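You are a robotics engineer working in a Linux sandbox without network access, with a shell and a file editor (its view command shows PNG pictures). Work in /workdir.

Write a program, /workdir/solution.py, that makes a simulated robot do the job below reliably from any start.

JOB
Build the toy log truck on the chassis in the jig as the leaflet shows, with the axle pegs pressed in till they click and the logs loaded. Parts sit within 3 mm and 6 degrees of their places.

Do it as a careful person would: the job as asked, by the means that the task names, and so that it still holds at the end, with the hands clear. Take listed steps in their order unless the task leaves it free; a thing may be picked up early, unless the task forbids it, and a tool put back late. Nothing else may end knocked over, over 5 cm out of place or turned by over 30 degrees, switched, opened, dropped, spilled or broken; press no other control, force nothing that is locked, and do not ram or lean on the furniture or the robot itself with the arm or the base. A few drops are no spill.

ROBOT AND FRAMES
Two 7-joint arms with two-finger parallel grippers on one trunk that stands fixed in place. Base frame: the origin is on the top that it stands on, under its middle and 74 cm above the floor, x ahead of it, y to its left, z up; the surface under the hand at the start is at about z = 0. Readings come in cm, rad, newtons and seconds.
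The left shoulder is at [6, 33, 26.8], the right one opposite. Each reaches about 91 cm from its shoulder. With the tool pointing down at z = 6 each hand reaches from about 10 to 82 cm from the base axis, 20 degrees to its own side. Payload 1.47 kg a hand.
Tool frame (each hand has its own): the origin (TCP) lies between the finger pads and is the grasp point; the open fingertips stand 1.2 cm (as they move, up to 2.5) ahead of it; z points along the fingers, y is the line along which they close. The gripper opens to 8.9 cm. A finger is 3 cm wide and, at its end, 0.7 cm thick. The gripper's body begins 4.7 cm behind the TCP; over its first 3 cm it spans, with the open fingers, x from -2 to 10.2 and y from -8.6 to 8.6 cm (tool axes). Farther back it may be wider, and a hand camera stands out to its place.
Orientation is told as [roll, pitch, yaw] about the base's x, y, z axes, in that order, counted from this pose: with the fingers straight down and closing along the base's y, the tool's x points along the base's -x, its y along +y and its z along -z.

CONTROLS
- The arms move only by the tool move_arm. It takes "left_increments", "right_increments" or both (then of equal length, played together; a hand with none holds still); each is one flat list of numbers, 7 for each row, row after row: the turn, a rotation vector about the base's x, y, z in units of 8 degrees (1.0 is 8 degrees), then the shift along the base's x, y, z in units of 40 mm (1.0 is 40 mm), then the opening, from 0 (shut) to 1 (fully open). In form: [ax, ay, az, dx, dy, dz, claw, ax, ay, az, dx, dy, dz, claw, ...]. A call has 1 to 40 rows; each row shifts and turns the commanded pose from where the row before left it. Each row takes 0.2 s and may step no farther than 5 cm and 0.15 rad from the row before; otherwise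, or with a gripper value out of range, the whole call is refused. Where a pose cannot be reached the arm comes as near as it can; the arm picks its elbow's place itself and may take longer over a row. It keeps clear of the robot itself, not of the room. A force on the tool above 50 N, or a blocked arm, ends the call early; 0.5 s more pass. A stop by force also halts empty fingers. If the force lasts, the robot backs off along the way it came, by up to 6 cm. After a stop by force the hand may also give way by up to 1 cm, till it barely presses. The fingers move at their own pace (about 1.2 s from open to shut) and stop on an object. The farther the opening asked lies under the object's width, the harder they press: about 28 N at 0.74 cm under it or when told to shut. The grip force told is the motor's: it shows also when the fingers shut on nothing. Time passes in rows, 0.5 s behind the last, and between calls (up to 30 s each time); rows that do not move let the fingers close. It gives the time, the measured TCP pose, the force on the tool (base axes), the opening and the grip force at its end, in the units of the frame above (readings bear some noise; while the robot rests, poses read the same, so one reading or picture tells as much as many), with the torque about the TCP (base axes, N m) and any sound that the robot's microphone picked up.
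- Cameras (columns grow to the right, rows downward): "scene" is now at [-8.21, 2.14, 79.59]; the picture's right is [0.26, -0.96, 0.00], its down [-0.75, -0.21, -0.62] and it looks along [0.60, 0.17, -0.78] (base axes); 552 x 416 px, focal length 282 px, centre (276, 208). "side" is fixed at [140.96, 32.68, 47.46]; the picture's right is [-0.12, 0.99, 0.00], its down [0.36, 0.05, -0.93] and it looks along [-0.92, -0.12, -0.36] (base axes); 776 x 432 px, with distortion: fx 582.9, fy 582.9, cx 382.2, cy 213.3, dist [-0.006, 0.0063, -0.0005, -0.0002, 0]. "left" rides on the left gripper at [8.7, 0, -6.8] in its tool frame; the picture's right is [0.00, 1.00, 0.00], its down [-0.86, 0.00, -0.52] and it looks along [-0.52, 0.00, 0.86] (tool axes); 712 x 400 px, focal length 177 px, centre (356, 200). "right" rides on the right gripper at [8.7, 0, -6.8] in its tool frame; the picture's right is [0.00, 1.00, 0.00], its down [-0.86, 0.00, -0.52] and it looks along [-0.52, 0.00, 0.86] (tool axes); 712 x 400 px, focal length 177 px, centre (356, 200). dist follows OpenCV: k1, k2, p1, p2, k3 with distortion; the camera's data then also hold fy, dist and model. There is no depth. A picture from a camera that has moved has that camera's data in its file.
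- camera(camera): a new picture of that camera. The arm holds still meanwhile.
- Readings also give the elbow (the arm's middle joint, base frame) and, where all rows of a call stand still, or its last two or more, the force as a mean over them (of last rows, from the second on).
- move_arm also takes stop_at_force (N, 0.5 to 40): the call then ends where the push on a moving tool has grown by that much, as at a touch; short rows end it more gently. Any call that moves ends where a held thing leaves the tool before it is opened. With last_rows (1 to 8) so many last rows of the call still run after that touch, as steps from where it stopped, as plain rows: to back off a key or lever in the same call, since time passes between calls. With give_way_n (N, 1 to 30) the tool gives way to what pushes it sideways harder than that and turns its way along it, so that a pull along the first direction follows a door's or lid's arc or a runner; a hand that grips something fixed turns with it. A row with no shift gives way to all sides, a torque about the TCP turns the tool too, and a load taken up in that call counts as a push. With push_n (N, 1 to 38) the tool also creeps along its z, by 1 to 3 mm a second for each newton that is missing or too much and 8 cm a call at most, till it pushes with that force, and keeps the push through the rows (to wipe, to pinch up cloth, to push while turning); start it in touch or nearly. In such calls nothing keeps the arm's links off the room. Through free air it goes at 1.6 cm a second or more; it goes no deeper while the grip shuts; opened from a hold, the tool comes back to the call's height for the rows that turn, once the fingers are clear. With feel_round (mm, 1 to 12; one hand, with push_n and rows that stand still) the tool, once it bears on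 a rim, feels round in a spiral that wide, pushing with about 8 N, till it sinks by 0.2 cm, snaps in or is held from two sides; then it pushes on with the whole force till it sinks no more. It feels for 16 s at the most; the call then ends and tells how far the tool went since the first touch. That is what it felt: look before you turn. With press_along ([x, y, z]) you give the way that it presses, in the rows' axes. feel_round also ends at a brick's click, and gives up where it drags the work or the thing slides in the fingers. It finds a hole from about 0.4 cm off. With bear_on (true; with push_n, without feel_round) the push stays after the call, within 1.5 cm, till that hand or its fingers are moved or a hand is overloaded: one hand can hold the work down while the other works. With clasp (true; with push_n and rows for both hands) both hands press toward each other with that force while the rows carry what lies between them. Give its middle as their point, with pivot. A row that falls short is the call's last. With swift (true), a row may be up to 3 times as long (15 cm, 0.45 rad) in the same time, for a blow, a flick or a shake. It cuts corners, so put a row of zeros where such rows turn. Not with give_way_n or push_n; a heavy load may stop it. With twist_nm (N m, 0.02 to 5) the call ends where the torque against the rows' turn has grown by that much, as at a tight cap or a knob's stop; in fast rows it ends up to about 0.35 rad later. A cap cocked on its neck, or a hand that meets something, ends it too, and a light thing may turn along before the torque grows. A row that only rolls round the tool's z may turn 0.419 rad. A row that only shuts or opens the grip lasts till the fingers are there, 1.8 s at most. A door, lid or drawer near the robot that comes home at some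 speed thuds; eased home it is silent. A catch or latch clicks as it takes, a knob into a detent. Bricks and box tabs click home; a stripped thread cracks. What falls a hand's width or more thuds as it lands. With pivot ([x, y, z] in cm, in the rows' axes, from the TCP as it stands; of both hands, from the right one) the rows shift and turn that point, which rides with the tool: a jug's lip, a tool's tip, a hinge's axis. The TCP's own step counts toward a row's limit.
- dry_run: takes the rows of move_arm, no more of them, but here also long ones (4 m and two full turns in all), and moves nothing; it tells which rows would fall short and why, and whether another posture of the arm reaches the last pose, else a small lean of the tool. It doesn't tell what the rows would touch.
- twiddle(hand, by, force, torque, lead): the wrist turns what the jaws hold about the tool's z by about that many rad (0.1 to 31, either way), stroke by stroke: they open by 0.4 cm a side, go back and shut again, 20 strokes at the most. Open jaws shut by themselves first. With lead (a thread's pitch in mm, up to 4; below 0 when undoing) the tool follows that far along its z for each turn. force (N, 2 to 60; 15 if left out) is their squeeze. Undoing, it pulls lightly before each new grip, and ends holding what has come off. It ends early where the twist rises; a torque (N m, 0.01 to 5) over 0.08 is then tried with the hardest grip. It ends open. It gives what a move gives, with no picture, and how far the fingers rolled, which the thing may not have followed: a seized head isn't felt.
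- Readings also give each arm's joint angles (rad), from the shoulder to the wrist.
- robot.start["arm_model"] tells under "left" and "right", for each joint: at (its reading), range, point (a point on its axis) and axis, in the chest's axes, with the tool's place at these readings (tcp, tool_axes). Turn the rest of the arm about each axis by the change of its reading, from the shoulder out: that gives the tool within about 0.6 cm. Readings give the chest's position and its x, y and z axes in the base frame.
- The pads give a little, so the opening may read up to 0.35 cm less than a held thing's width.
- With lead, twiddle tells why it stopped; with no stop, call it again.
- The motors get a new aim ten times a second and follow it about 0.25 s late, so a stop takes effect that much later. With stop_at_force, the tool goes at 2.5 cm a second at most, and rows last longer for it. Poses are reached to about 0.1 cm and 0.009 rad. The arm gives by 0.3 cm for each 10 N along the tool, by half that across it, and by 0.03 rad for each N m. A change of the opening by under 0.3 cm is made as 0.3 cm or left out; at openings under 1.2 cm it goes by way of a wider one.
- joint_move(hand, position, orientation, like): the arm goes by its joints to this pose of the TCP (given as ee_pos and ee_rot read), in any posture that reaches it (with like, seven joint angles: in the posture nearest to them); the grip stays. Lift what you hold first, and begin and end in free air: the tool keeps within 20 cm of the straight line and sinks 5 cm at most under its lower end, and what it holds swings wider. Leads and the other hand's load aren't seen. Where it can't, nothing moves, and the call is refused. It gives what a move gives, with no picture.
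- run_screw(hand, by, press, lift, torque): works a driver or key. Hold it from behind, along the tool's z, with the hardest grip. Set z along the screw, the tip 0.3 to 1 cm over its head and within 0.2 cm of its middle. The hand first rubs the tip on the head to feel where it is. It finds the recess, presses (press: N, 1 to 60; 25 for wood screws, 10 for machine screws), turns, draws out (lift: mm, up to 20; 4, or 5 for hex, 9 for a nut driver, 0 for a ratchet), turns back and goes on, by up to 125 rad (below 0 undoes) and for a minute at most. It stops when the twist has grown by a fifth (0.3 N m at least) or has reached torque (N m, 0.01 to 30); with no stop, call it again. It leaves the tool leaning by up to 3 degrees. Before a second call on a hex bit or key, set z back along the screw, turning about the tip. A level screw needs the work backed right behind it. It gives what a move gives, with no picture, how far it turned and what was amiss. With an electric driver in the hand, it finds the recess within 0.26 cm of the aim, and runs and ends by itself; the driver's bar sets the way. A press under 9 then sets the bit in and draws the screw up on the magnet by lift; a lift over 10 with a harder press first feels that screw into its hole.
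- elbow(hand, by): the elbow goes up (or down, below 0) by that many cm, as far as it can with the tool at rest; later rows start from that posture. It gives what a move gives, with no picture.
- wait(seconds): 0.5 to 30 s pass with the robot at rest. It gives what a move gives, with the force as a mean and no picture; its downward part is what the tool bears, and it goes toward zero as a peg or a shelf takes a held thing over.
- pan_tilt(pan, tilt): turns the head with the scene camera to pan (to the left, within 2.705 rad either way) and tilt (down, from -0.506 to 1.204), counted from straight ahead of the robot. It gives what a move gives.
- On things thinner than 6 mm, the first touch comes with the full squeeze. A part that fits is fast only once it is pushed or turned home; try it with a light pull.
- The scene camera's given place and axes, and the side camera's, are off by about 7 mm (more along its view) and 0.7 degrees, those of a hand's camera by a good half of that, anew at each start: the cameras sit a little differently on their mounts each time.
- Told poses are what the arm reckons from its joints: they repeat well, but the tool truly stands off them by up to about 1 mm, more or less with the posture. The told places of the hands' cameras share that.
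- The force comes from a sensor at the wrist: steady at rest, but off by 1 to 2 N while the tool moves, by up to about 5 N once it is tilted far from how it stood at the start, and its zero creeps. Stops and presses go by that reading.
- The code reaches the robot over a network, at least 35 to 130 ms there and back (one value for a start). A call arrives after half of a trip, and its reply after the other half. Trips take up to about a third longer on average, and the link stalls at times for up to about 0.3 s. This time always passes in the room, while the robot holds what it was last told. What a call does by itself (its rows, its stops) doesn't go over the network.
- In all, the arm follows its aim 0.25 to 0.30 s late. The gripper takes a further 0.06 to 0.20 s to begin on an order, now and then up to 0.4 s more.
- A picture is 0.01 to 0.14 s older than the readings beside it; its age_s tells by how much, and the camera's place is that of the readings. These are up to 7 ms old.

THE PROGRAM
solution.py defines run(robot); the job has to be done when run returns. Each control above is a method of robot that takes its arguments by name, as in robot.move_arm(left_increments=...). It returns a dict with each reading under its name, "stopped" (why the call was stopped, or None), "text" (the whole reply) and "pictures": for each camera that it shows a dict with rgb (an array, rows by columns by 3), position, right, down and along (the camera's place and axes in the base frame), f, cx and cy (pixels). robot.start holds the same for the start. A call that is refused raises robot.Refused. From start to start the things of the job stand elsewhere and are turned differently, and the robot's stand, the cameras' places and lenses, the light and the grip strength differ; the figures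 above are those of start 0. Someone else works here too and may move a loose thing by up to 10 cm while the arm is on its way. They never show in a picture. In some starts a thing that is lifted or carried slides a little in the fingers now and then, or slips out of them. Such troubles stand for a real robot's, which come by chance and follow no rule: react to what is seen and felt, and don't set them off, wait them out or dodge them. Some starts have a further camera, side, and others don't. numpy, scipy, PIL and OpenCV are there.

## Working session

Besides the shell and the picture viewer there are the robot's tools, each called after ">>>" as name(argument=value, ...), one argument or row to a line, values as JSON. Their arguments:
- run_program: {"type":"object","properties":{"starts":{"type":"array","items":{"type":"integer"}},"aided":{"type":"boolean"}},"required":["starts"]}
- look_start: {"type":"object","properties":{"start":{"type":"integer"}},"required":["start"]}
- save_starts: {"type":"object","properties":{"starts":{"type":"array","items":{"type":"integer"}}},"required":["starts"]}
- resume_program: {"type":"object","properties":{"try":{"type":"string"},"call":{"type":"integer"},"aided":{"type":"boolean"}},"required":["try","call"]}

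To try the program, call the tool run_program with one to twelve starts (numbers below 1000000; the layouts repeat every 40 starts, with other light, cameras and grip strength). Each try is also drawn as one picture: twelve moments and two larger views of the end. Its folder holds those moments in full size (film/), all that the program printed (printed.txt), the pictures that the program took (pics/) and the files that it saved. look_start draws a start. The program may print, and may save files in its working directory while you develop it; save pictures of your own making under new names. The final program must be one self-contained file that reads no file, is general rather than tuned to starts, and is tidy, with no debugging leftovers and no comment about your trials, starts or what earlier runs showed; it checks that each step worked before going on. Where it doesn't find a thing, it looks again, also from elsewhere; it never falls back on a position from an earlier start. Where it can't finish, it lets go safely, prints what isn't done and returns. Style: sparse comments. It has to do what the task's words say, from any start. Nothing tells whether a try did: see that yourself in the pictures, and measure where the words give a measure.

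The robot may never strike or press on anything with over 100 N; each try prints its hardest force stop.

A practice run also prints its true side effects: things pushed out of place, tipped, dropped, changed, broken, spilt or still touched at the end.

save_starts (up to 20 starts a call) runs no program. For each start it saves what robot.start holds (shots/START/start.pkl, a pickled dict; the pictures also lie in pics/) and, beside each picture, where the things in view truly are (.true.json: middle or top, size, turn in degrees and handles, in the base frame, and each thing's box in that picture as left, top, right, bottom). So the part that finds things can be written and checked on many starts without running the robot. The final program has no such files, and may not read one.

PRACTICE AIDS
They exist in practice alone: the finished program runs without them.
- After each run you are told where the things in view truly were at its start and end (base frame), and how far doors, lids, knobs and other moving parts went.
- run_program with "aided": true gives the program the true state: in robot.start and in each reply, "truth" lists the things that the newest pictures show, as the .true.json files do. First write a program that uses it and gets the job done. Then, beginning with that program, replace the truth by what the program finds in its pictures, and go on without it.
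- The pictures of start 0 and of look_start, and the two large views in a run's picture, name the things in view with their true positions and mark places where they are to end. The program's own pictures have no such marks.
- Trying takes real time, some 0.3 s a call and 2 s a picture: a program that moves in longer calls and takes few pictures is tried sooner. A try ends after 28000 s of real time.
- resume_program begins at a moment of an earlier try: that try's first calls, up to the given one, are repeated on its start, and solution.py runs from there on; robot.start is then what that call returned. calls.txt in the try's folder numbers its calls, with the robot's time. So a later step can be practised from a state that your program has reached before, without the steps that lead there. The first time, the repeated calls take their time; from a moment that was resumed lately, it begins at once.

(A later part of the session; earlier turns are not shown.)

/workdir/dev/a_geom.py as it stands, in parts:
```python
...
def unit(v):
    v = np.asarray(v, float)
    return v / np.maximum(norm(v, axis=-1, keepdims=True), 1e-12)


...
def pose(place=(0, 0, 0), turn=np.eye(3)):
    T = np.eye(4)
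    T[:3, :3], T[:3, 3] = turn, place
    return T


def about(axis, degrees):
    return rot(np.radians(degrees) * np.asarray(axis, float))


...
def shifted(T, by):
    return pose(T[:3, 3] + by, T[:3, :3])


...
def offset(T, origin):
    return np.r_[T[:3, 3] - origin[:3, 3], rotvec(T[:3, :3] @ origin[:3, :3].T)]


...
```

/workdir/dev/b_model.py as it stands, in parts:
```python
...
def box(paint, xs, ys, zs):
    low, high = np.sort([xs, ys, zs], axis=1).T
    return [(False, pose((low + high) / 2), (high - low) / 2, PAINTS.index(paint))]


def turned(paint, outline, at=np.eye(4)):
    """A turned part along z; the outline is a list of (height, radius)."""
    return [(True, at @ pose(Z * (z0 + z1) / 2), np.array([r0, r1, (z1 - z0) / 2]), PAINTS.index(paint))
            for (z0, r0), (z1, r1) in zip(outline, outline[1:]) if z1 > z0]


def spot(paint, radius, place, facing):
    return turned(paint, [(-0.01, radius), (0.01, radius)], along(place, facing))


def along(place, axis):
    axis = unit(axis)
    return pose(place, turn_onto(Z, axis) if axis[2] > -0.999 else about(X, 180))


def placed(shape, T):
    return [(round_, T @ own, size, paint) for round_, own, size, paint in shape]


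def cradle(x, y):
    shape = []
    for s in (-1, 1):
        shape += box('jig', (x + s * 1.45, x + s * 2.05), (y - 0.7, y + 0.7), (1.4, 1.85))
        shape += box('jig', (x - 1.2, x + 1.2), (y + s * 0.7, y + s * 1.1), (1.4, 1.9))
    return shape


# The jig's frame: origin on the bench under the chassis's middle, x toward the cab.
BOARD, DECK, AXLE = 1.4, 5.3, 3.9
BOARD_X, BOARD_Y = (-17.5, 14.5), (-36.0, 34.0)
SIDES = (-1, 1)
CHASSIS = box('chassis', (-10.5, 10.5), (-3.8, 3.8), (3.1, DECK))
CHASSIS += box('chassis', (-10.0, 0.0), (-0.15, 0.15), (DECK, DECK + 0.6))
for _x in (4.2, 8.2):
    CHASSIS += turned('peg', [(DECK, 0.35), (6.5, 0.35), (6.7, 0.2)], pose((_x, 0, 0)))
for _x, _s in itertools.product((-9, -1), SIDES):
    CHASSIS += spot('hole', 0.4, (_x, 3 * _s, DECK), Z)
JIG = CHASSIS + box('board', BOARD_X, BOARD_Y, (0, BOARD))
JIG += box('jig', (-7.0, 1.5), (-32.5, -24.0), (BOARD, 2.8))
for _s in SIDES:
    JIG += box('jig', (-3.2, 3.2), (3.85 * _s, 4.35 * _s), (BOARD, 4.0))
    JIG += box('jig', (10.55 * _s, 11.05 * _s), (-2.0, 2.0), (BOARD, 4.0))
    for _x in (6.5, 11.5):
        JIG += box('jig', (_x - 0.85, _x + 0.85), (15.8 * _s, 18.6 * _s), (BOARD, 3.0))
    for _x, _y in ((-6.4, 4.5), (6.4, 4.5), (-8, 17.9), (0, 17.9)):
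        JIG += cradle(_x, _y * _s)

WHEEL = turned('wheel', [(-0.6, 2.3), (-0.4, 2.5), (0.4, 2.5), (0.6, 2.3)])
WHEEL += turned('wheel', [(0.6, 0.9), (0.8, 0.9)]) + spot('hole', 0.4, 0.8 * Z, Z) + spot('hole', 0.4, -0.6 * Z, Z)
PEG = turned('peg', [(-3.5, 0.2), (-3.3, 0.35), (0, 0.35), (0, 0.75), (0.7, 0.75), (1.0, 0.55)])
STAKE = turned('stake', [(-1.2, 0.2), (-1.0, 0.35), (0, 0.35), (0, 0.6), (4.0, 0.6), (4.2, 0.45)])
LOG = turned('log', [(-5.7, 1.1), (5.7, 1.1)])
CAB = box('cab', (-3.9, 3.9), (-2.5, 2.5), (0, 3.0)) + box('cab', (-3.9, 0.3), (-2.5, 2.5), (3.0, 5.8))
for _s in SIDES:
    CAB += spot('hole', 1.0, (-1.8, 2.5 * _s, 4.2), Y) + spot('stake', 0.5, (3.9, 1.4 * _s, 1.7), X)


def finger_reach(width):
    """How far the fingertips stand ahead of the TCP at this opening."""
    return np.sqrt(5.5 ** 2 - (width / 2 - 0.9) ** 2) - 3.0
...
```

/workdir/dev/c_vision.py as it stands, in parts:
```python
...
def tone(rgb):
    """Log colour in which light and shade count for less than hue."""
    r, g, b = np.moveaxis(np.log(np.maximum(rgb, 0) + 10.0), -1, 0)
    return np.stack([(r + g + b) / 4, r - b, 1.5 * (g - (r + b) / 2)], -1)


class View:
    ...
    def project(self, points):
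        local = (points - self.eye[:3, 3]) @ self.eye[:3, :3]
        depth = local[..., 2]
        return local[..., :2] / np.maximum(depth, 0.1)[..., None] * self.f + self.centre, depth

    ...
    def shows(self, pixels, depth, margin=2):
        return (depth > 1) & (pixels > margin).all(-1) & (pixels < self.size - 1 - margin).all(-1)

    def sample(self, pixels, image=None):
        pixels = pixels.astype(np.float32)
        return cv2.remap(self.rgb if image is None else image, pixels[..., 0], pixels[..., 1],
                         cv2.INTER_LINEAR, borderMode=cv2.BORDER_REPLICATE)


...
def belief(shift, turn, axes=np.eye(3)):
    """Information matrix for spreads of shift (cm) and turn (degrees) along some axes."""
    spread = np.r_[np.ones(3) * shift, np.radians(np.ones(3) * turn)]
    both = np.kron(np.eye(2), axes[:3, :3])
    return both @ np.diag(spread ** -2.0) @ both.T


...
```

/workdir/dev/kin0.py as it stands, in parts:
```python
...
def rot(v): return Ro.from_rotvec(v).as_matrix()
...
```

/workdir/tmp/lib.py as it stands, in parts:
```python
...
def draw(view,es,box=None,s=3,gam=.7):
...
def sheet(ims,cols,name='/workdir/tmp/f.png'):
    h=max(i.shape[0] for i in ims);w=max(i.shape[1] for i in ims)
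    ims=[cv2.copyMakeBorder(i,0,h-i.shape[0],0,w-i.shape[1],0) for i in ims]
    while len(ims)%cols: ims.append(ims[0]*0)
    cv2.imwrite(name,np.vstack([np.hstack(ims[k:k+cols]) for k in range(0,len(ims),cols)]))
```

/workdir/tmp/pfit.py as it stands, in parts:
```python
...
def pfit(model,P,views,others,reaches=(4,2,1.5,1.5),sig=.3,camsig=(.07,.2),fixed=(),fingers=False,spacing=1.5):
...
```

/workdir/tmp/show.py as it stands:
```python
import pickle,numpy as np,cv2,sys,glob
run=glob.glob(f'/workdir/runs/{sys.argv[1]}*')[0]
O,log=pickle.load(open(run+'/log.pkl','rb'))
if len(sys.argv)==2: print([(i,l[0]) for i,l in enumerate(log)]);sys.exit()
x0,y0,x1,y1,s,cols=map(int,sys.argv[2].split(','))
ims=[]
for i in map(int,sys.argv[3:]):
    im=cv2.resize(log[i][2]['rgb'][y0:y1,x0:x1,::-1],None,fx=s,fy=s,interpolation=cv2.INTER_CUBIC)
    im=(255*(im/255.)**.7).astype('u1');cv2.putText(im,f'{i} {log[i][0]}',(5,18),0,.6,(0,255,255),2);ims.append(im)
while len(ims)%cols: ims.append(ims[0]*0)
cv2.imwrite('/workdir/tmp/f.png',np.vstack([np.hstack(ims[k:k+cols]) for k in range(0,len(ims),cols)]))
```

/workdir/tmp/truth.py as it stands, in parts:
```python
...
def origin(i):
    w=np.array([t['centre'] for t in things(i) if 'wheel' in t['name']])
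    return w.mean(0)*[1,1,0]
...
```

View /workdir/tmp/f.png

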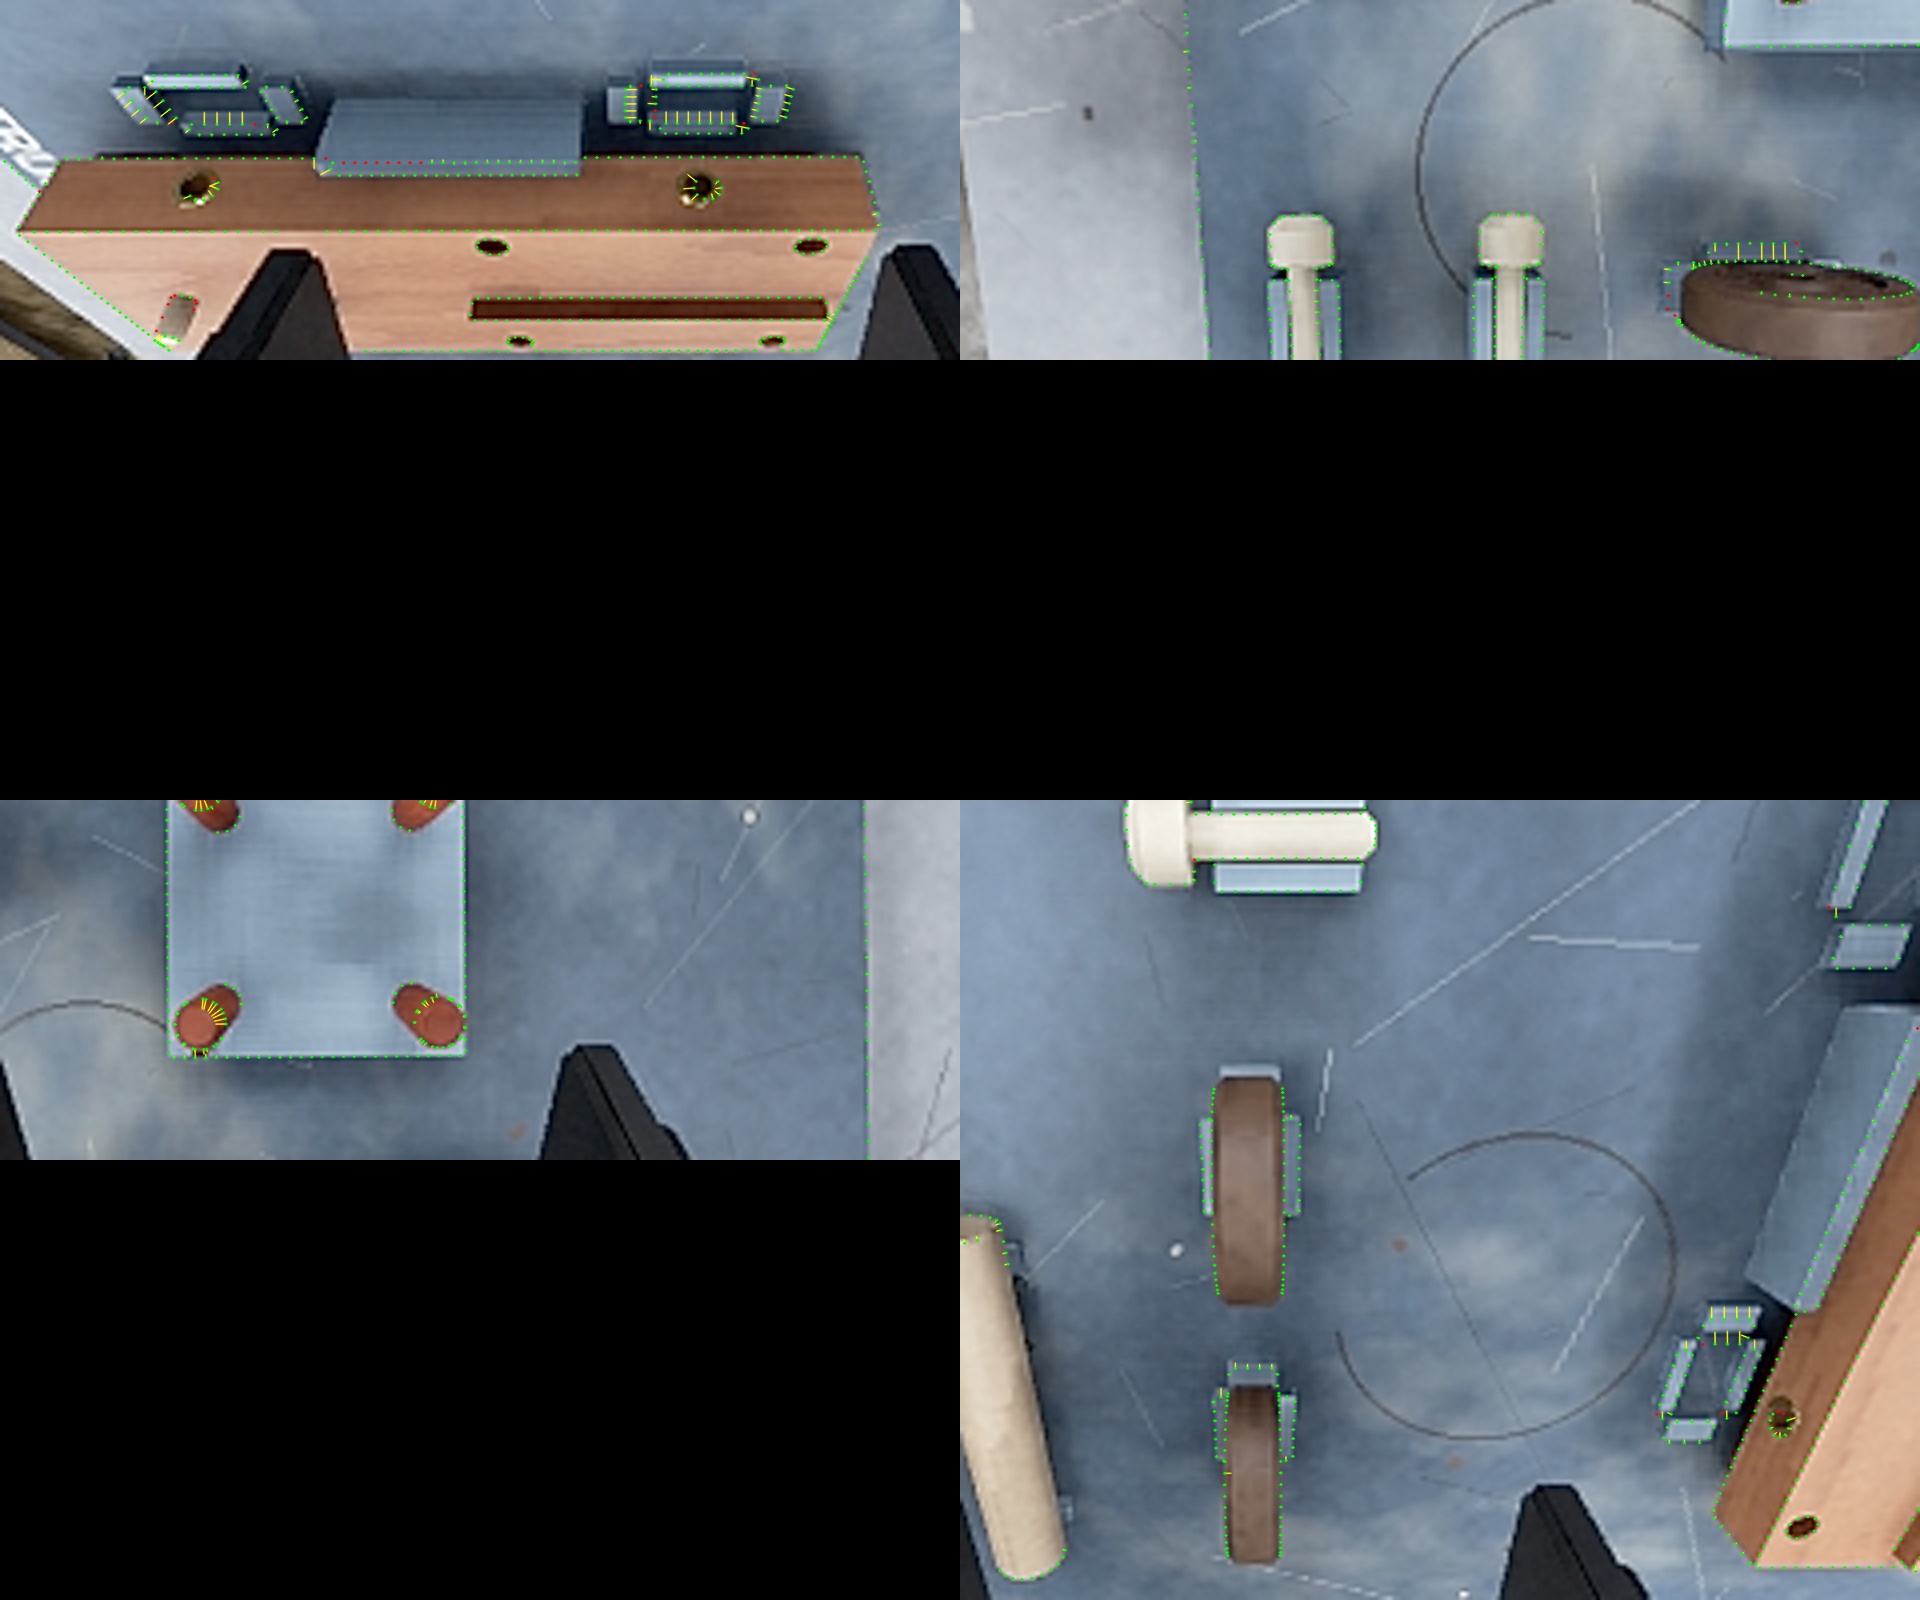

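```bash
cd /workdir; python3 tmp/show.py 005 0,0,712,400,1,2 0 1; python3 - <<'E'
import pickle,cv2,numpy as np
O,log=pickle.load(open('/workdir/runs/005_start9/log.pkl','rb'))
C,R,IM,N=pickle.load(open('/workdir/tmp/cal3.pkl','rb'))
a=cv2.imread('/workdir/tmp/f.png')
def cr(i,x,y,s=3): return cv2.resize(IM[i][y:y+130,x:x+158,::-1],None,fx=s,fy=s,interpolation=cv2.INTER_CUBIC)
b=np.hstack([cr(12,170,0),cr(13,130,80),cr(11,150,0)])
cv2.imwrite('/workdir/tmp/f.png',np.vstack([a[:,:1422],b]))
E
```

```text
(no output)
```

View /workdir/tmp/f.png

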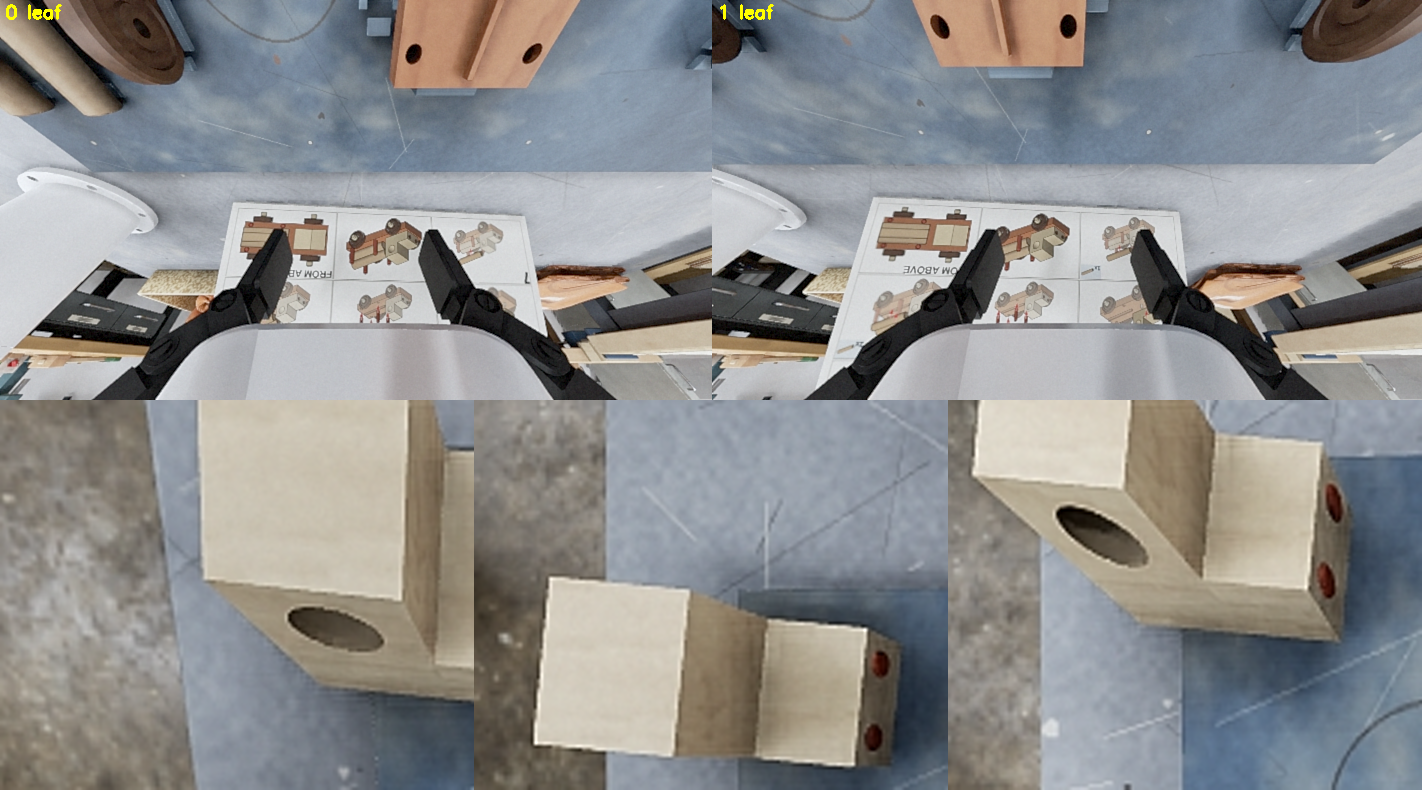

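```bash
cd /workdir; cat > tmp/leaf.py <<'E'
import pickle,cv2,numpy as np
O,log=pickle.load(open('/workdir/runs/005_start9/log.pkl','rb'))
C,R,IM,N=pickle.load(open('/workdir/tmp/cal3.pkl','rb'))
s24=pickle.load(open('shots/24/start.pkl','rb'))['pictures']
src=[(log[1][2]['rgb'],[(258,252),(257,221),(168,217),(163,249)]),(IM[25],[(241.5,237),(241.5,211),(186,214),(186,238)]),(s24['left']['rgb'],[(290,163),(286,191),(364,198),(367,170)]),(s24['right']['rgb'],[(517,120),(519,146),(608,153),(599,127)])]
s=45;W,H=int(26*s),int(15*s)
dst=np.float32([(13-10.5,7.5-3.8),(13-10.5,7.5+3.8),(13+10.5,7.5+3.8),(13+10.5,7.5-3.8)])*s
outs=[];ref=None
for im,q in src:
    M=cv2.getPerspectiveTransform(np.float32(q),dst)
    o=cv2.warpPerspective(im,M,(W,H),flags=cv2.INTER_CUBIC)
    g=cv2.cvtColor(o,cv2.COLOR_RGB2GRAY).astype('f4')
    if ref is None: ref=g
    else:
        w=np.eye(3,dtype='f4')
        try:
            for k in (31,9): cc,w=cv2.findTransformECC(ref,g,w,cv2.MOTION_HOMOGRAPHY,(3,80,1e-6),None,k)
            print(cc);o=cv2.warpPerspective(o,w,(W,H),flags=cv2.INTER_CUBIC+cv2.WARP_INVERSE_MAP)
        except Exception as e: print('fail');continue
    outs.append(o.astype('f4'))
a=np.mean(outs,0);a=np.clip(a+1.0*(a-cv2.GaussianBlur(a,None,8)),0,255).astype('u1')[:,:,::-1].copy()
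for x in range(-12,13):
    cv2.putText(a,str(-x),(int((x+13)*s)-8,14),0,.45,(255,0,0),1)
    for y in range(-7,8): cv2.circle(a,(int((x+13)*s),int((y+7.5)*s)),1,(0,255,0),-1)
cv2.imwrite('tmp/f.png',a)
E
python3 tmp/leaf.py
cat > tmp/m3.py <<'E'
exec(open('/workdir/tmp/pfit.py').read())
log=pickle.load(open('runs/004_start3/log.pkl','rb'))
mount=pose((.368,.141,-.638),rot([.0067,0,.0063]))
_,eyes=pickle.load(open('tmp/m2.pkl','rb'))
views=[View(l[2],mount) for l in log[1:24]]
for v,e in zip(views,eyes): v.eye=shifted(e,-.17*Z)
views=[views[i-1] for i in (1,2,4,5,11,12,13,14,15,16)]
J=pose(np.array([51.23,25.77,0])+4*unit([1,1,0]),about(Z,45))
JIG=box('board',(-19.5,14.5),(-35,35),(0,1.4))
best=[]
for yaw in (-51+90,-51-90):
    T,s=fit(CAB,pose((84.2,15.4,1.4),about(Z,yaw)),[(v,placed(JIG,J)) for v in views],belief((.5,.5,.05),(.5,.5,5)),(8,4,2));best.append((s,yaw,T));print(yaw,s,T[:3,3])
T=max(best,key=lambda b:b[0])[2]
P=dict(x=0,y=0,r=0,L=3.9,W=2.5,h=3,H=5.8,c=.3,c2=.3,wx=-1.8,wz=4.2,wr=1,ly=1.4,lz=1.7,lr=.5)
def model(P,i=0):
    class p: pass
    for k,v in P.items(): setattr(p,k,v)
    S=box('cab',(-p.L,p.L),(-p.W,p.W),(0,p.h))+box('cab',(-p.L,p.c),(-p.W,p.W),(p.h,p.H))
    for s in SIDES: S+=spot('hole',p.wr,(p.wx,p.W*s,p.wz),Y)+spot('stake',p.lr,(p.L,p.ly*s,p.lz),X)
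    return placed(S,T@pose((p.x,p.y,0),rot(Z*p.r/10)))
pfit(model,P,views,lambda i:placed(JIG,J),reaches=(8,5,3,2,1.5),camsig=(.01,.03),fixed=('c2',))
print(T@pose((P['x'],P['y'],0),rot(Z*P['r']/10)))
E
python3 tmp/m3.py
```

```text
0.8115398539442
0.8007991696827106
0.8123207484766414
39 0.25376244886998955 [84.068 15.346  1.386]
-141 0.573284730992136 [84.031 15.342  1.367]
8 0.627
5 0.159
3 0.118
2 0.113
1.5 0.112
x -0.018(0.01); y 0.021(0.01); r 0.046(0.02); L 3.909(0.01); W 2.507(0.01); h 2.604(0.01); H 5.800(0.01); c 0.302(0.01); wx -1.806(0.02); wz 3.997(0.03); wr 1.078(0.01); ly 1.396(0.02); lz 1.510(0.03); lr 0.527(0.02)
[[-0.775  0.632  0.002 84.058]
 [-0.632 -0.775 -0.001 15.337]
 [ 0.001 -0.002  1.     1.367]
 [ 0.     0.     0.     1.   ]]
```

View /workdir/tmp/f.png

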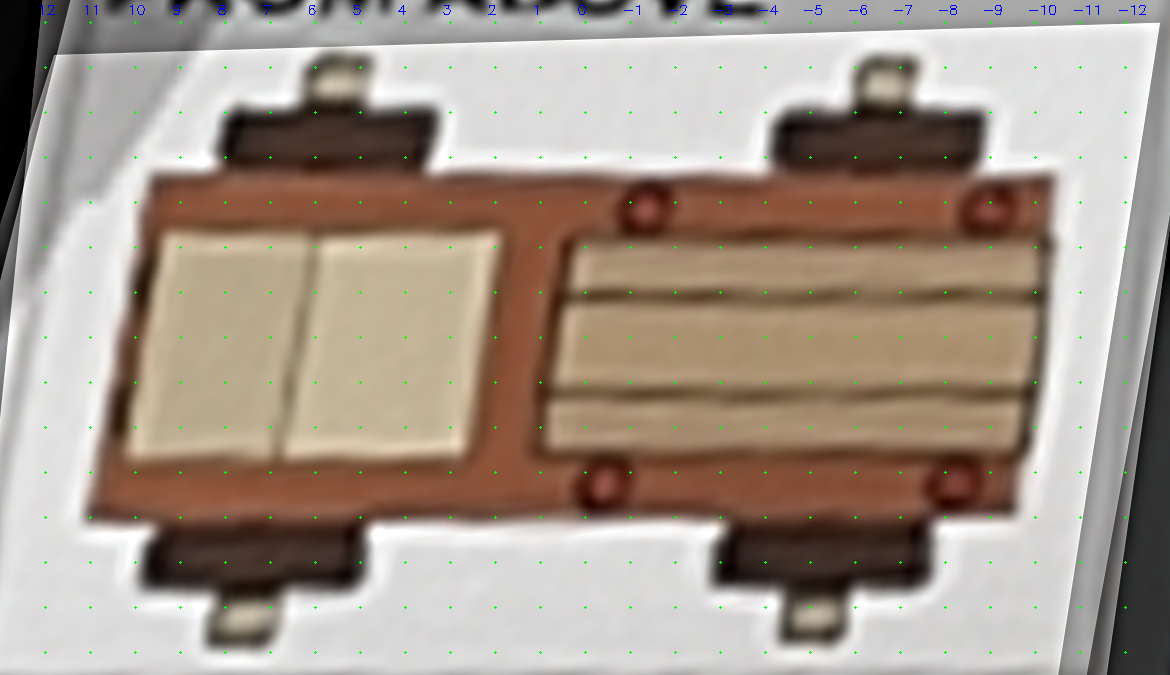

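```bash
cd /workdir
python3 - <<'E'
s=open('/workdir/dev/b_model.py').read()
a=s.index('def cradle')
s=s[:a]+'''def cradle(x, y):
    shape = []
    for s in SIDES:
        shape += box('jig', (x + s * 1.4, x + s * 2.15), (y - 0.7, y + 0.7), (BOARD, 1.82))
        shape += box('jig', (x - 1.2, x + 1.2), (y + s * 0.75, y + s * 1.2), (BOARD, 1.87))
    return shape


def chassis():
    shape = box('chassis', (-10.5, 10.5), (-3.8, 3.8), (3.0, DECK))
    shape += box('chassis', (-10.0, 0.0), (-0.14, 0.14), (DECK, DECK + 0.68))
    for x in (4.2, 8.2):
        shape += turned('peg', [(DECK, 0.33), (6.38, 0.33), (6.55, 0.18)], pose((x, 0, 0)))
    for x, s in itertools.product((-9, -1), SIDES):
        shape += spot('hole', 0.395, (x, 3 * s, DECK), Z)
    return shape


def landmarks():
    shape = chassis() + box('board', (-19.5, 14.47), (-34.97, 34.97), (0, BOARD))
    return shape + box('jig', (-7.0, 1.5), (-32.48, -23.98), (BOARD, 2.7))


def fittings():
    shape = []
    for s in SIDES:
        shape += box('jig', (-3.2, 3.2), (3.82 * s, 4.36 * s), (BOARD, 3.55))
        shape += box('jig', (10.52 * s, 11.4 * s), (-2.0, 2.0), (BOARD, 3.55))
        for x in (6.5, 11.5):
            shape += box('jig', (x - 0.85, x + 0.85), (15.8 * s, 18.6 * s), (BOARD, 3.18))
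        for x, y in ((-6.4, 4.6), (6.4, 4.6), (-8, 18), (0, 18)):
            shape += cradle(x, y * s)
    return shape


def cab_shape():
    shape = box('cab', (-3.9, 3.9), (-2.5, 2.5), (0, 2.6)) + box('cab', (-3.9, 0.3), (-2.5, 2.5), (2.6, 5.8))
    for s in SIDES:
        shape += spot('hole', 1.09, (-1.8, 2.5 * s, 4.0), Y) + spot('stake', 0.52, (3.9, 1.4 * s, 1.5), X)
    return shape


# The jig's frame: origin on the bench under the chassis's middle, x toward the cab's end.
BOARD, DECK, AXLE = 1.4, 5.2, 3.9
SIDES = (-1, 1)
LANDMARKS, FITTINGS = landmarks(), fittings()
JIG = LANDMARKS + FITTINGS

# Round parts have their axis along z; a peg's and a stake's origin is at its shoulder.
SHAPES = {
    'wheel': turned('wheel', [(-0.7, 2.29), (-0.5, 2.49), (0.5, 2.49), (0.7, 2.29)])
    + spot('hole', 0.37, 0.7 * Z, Z) + spot('hole', 0.37, -0.7 * Z, Z),
    'peg': turned('peg', [(-3.4, 0.18), (-3.23, 0.335), (0, 0.335), (0, 0.73), (0.87, 0.73), (1.1, 0.5)]),
    'stake': turned('stake', [(-1.1, 0.18), (-0.93, 0.335), (0, 0.335), (0, 0.59), (4.03, 0.59), (4.3, 0.4)]),
    'log': turned('log', [(-5.7, 0.97), (-5.57, 1.09), (5.57, 1.09), (5.7, 0.97)]),
    'cab': cab_shape()}
HOLDERS = {
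    'wheel': [along((x, 18 * s, AXLE), s * Y) for s in SIDES for x in (-8, 0)],
    'peg': [along((x, 19 * s, 3.21), s * Y) for s in SIDES for x in (6.5, 11.5)],
    'stake': [pose((x, y, 2.7)) for y in (-25.5, -31) for x in (0, -5.5)],
    'log': [along((x, y, 2.5), X) for x, y in ((-6.95, 25.4), (-6.95, 30.9), (7.52, 28.4))]}
STEPS = ([('wheel', along((x, 4.6 * s, AXLE), s * Y)) for s in SIDES for x in (-6.4, 6.4)]
         + [('peg', along((x, 5.35 * s, AXLE), s * Y)) for s in SIDES[::-1] for x in (-6.4, 6.4)]
         + [('cab', pose((6.2, 0, DECK)))]
         + [('stake', pose((x, 3 * s, DECK))) for s in SIDES[::-1] for x in (-1, -9)]
         + [('log', along((-5, y, z), X)) for y, z in ((-1.27, 6.3), (1.27, 6.3), (0, 8.1))])


def finger_reach(width):
    """How far the fingertips stand ahead of the TCP at this opening."""
    return np.sqrt(5.5 ** 2 - (width / 2 - 0.9) ** 2) - 3.0


def gripper(width):
    tip = finger_reach(width)
    shape = box('hand', (-2.0, 2.0), (-4.5, 4.5), (-7.7, -4.7))
    for s in SIDES:
        for wide, inner, outer, back, front in ((1.5, 0, 0.7, 4.2, 0), (1.5, 0.7, 1.3, 4.2, 2.0),
                                                (1.7, 0.3, 2.0, 5.5, 3.7), (1.7, 1.0, 3.4, 7.0, 5.2),
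                                                (1.7, 2.0, 4.2, 10.5, 6.6)):
            shape += box('finger', (-wide, wide), s * (width / 2 + np.array([inner, outer])),
                         (tip - back, tip - front))
    return shape


WRIST = (box('hand', (-3.8, 3.8), (-5.2, 5.2), (-15, -7.7)) + box('hand', (-4.5, 4.5), (-4.5, 4.5), (-29, -15))
         + box('hand', (6.0, 10.2), (-2.3, 2.3), (-10, -5.2)))

'''
open('/workdir/dev/b_model.py','w').write(s)
E
cat > dev/d_find.py <<'E'

def rough_jig(views):
    """The jig's pose in the base frame to a centimetre or two, from the colours on the bench."""
    xs, ys = np.meshgrid(np.arange(-30.0, 140), np.arange(-100.0, 110), indexing='ij')
    total, count = np.zeros(xs.shape), np.zeros(xs.shape)
    for view in views:
        pixels, depth = view.project(np.dstack([xs, ys, np.full(xs.shape, 3.0)]))
        colour = view.sample(pixels, cv2.GaussianBlur(view.rgb, None, 0.8))
        seen = view.shows(pixels, depth) & (colour.max(-1) > 45)
        warmth = tone(colour)[..., 1]
        total += np.clip(warmth - np.median(warmth[seen]), -0.6, 0.6) * seen
        count += seen
    bench = (total / np.maximum(count, 1)).astype(np.float32)
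    plan = np.zeros((91, 91, 2), np.float32)
    for (x0, x1), (y0, y1), warmth in (((-23, 17), (-38, 38), 0), ((-19, 14), (-35, 35), -0.35),
                                       ((-10, 10), (-4, 4), 0.7), ((-12, -2), (25, 31), 0.1),
                                       ((2, 13), (27, 29), 0.2)):
        plan[45 + x0:46 + x1, 45 + y0:46 + y1] = warmth, 1
    best = (-1.0, None)
    for yaw in range(0, 360, 3):
        warmth, mask = cv2.split(cv2.warpAffine(plan, cv2.getRotationMatrix2D((45, 45), yaw, 1), (91, 91)))
        warmth = warmth - mask * warmth.sum() / mask.sum()
        mean, square, match = (cv2.matchTemplate(a, b, cv2.TM_CCORR)
                               for a, b in ((bench, mask), (bench ** 2, mask), (bench, warmth)))
        match /= np.sqrt(np.maximum(square - mean ** 2 / mask.sum(), 0.005 * mask.sum())) * norm(warmth)
        i, j = np.unravel_index(match.argmax(), match.shape)
        if match[i, j] > best[0]:
            best = match[i, j], pose((xs[i + 45, 0], ys[0, j + 45], 0), about(Z, yaw))
    return best

E
cat > tmp/t_rough.py <<'E'
exec(open('/workdir/tmp/lib.py').read())
sys.path.insert(0,'tmp');from truth import origin,U
out=[]
for i in range(40):
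    s=pickle.load(open(f'shots/{i}/start.pkl','rb'));J=pose(origin(i)+4*U,about(Z,45));t=time.time();r=[]
    for cams in (('scene','left','right'),('left',)):
        sc,T=rough_jig([View(s['pictures'][c]) for c in cams]);o=offset(T,J)
        r.append(f'{sc:.2f} {norm(o[:2]):.1f} {np.degrees(o[5]):.0f}')
    out.append(f'{i}: '+' | '.join(r))
print(';  '.join(out),time.time()-t)
E
python3 tmp/t_rough.py
```

```text
0: 0.79 1.1 0 | 0.69 1.1 0;  1: 0.80 0.5 0 | 0.73 0.5 0;  2: 0.78 1.1 0 | 0.64 1.1 0;  3: 0.77 1.1 0 | 0.72 1.1 0;  4: 0.74 0.5 0 | 0.68 0.5 180;  5: 0.75 0.6 -3 | 0.64 1.1 0;  6: 0.73 0.5 0 | 0.62 1.1 0;  7: 0.77 1.0 0 | 0.63 1.1 -3;  8: 0.75 0.5 0 | 0.69 1.1 0;  9: 0.79 0.5 0 | 0.74 0.5 0;  10: 0.68 0.4 0 | 0.61 1.1 -3;  11: 0.72 0.5 0 | 0.62 1.5 0;  12: 0.79 1.1 0 | 0.71 1.1 0;  13: 0.75 0.4 0 | 0.65 0.6 0;  14: 0.78 1.2 0 | 0.72 1.2 0;  15: 0.75 0.5 0 | 0.69 1.1 0;  16: 0.74 1.1 0 | 0.66 1.1 0;  17: 0.73 0.5 0 | 0.63 1.1 -3;  18: 0.75 1.1 0 | 0.68 1.1 0;  19: 0.76 0.5 0 | 0.69 1.1 0;  20: 0.80 0.4 0 | 0.68 1.1 0;  21: 0.75 1.1 0 | 0.62 1.1 0;  22: 0.75 0.5 0 | 0.73 1.1 0;  23: 0.80 1.0 0 | 0.69 1.1 0;  24: 0.54 1.8 3 | 0.54 68.8 105;  25: 0.78 1.2 3 | 0.71 1.1 0;  26: 0.75 1.1 0 | 0.66 1.1 0;  27: 0.78 0.4 0 | 0.70 1.1 0;  28: 0.77 0.5 0 | 0.70 1.1 0;  29: 0.77 1.1 0 | 0.69 1.0 3;  30: 0.77 0.6 0 | 0.66 0.6 0;  31: 0.77 0.5 0 | 0.62 0.5 0;  32: 0.77 0.5 0 | 0.59 0.5 0;  33: 0.78 1.1 0 | 0.64 1.1 180;  34: 0.77 0.6 -3 | 0.64 1.1 0;  35: 0.73 1.0 0 | 0.66 1.1 0;  36: 0.79 0.3 0 | 0.68 1.1 0;  37: 0.78 1.1 0 | 0.65 1.1 0;  38: 0.70 0.5 0 | 0.52 74.2 177;  39: 0.74 1.0 0 | 0.64 2.0 0 0.3040788173675537
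```

```bash
cd /workdir; ls; wc -l dev/*.py tmp/lib.py; nproc; free -g
```

```text
dev
pics
runs
shots
solution.py
start0
tmp
   66 dev/a_geom.py
  122 dev/b_model.py
  198 dev/c_vision.py
   30 dev/d_find.py
   34 dev/exp0.py
   45 dev/kin0.py
   19 tmp/lib.py
  514 total
2
               total        used        free      shared  buff/cache   available
Mem:               3           0           3           0           0           3
Swap:              0           0           0
```

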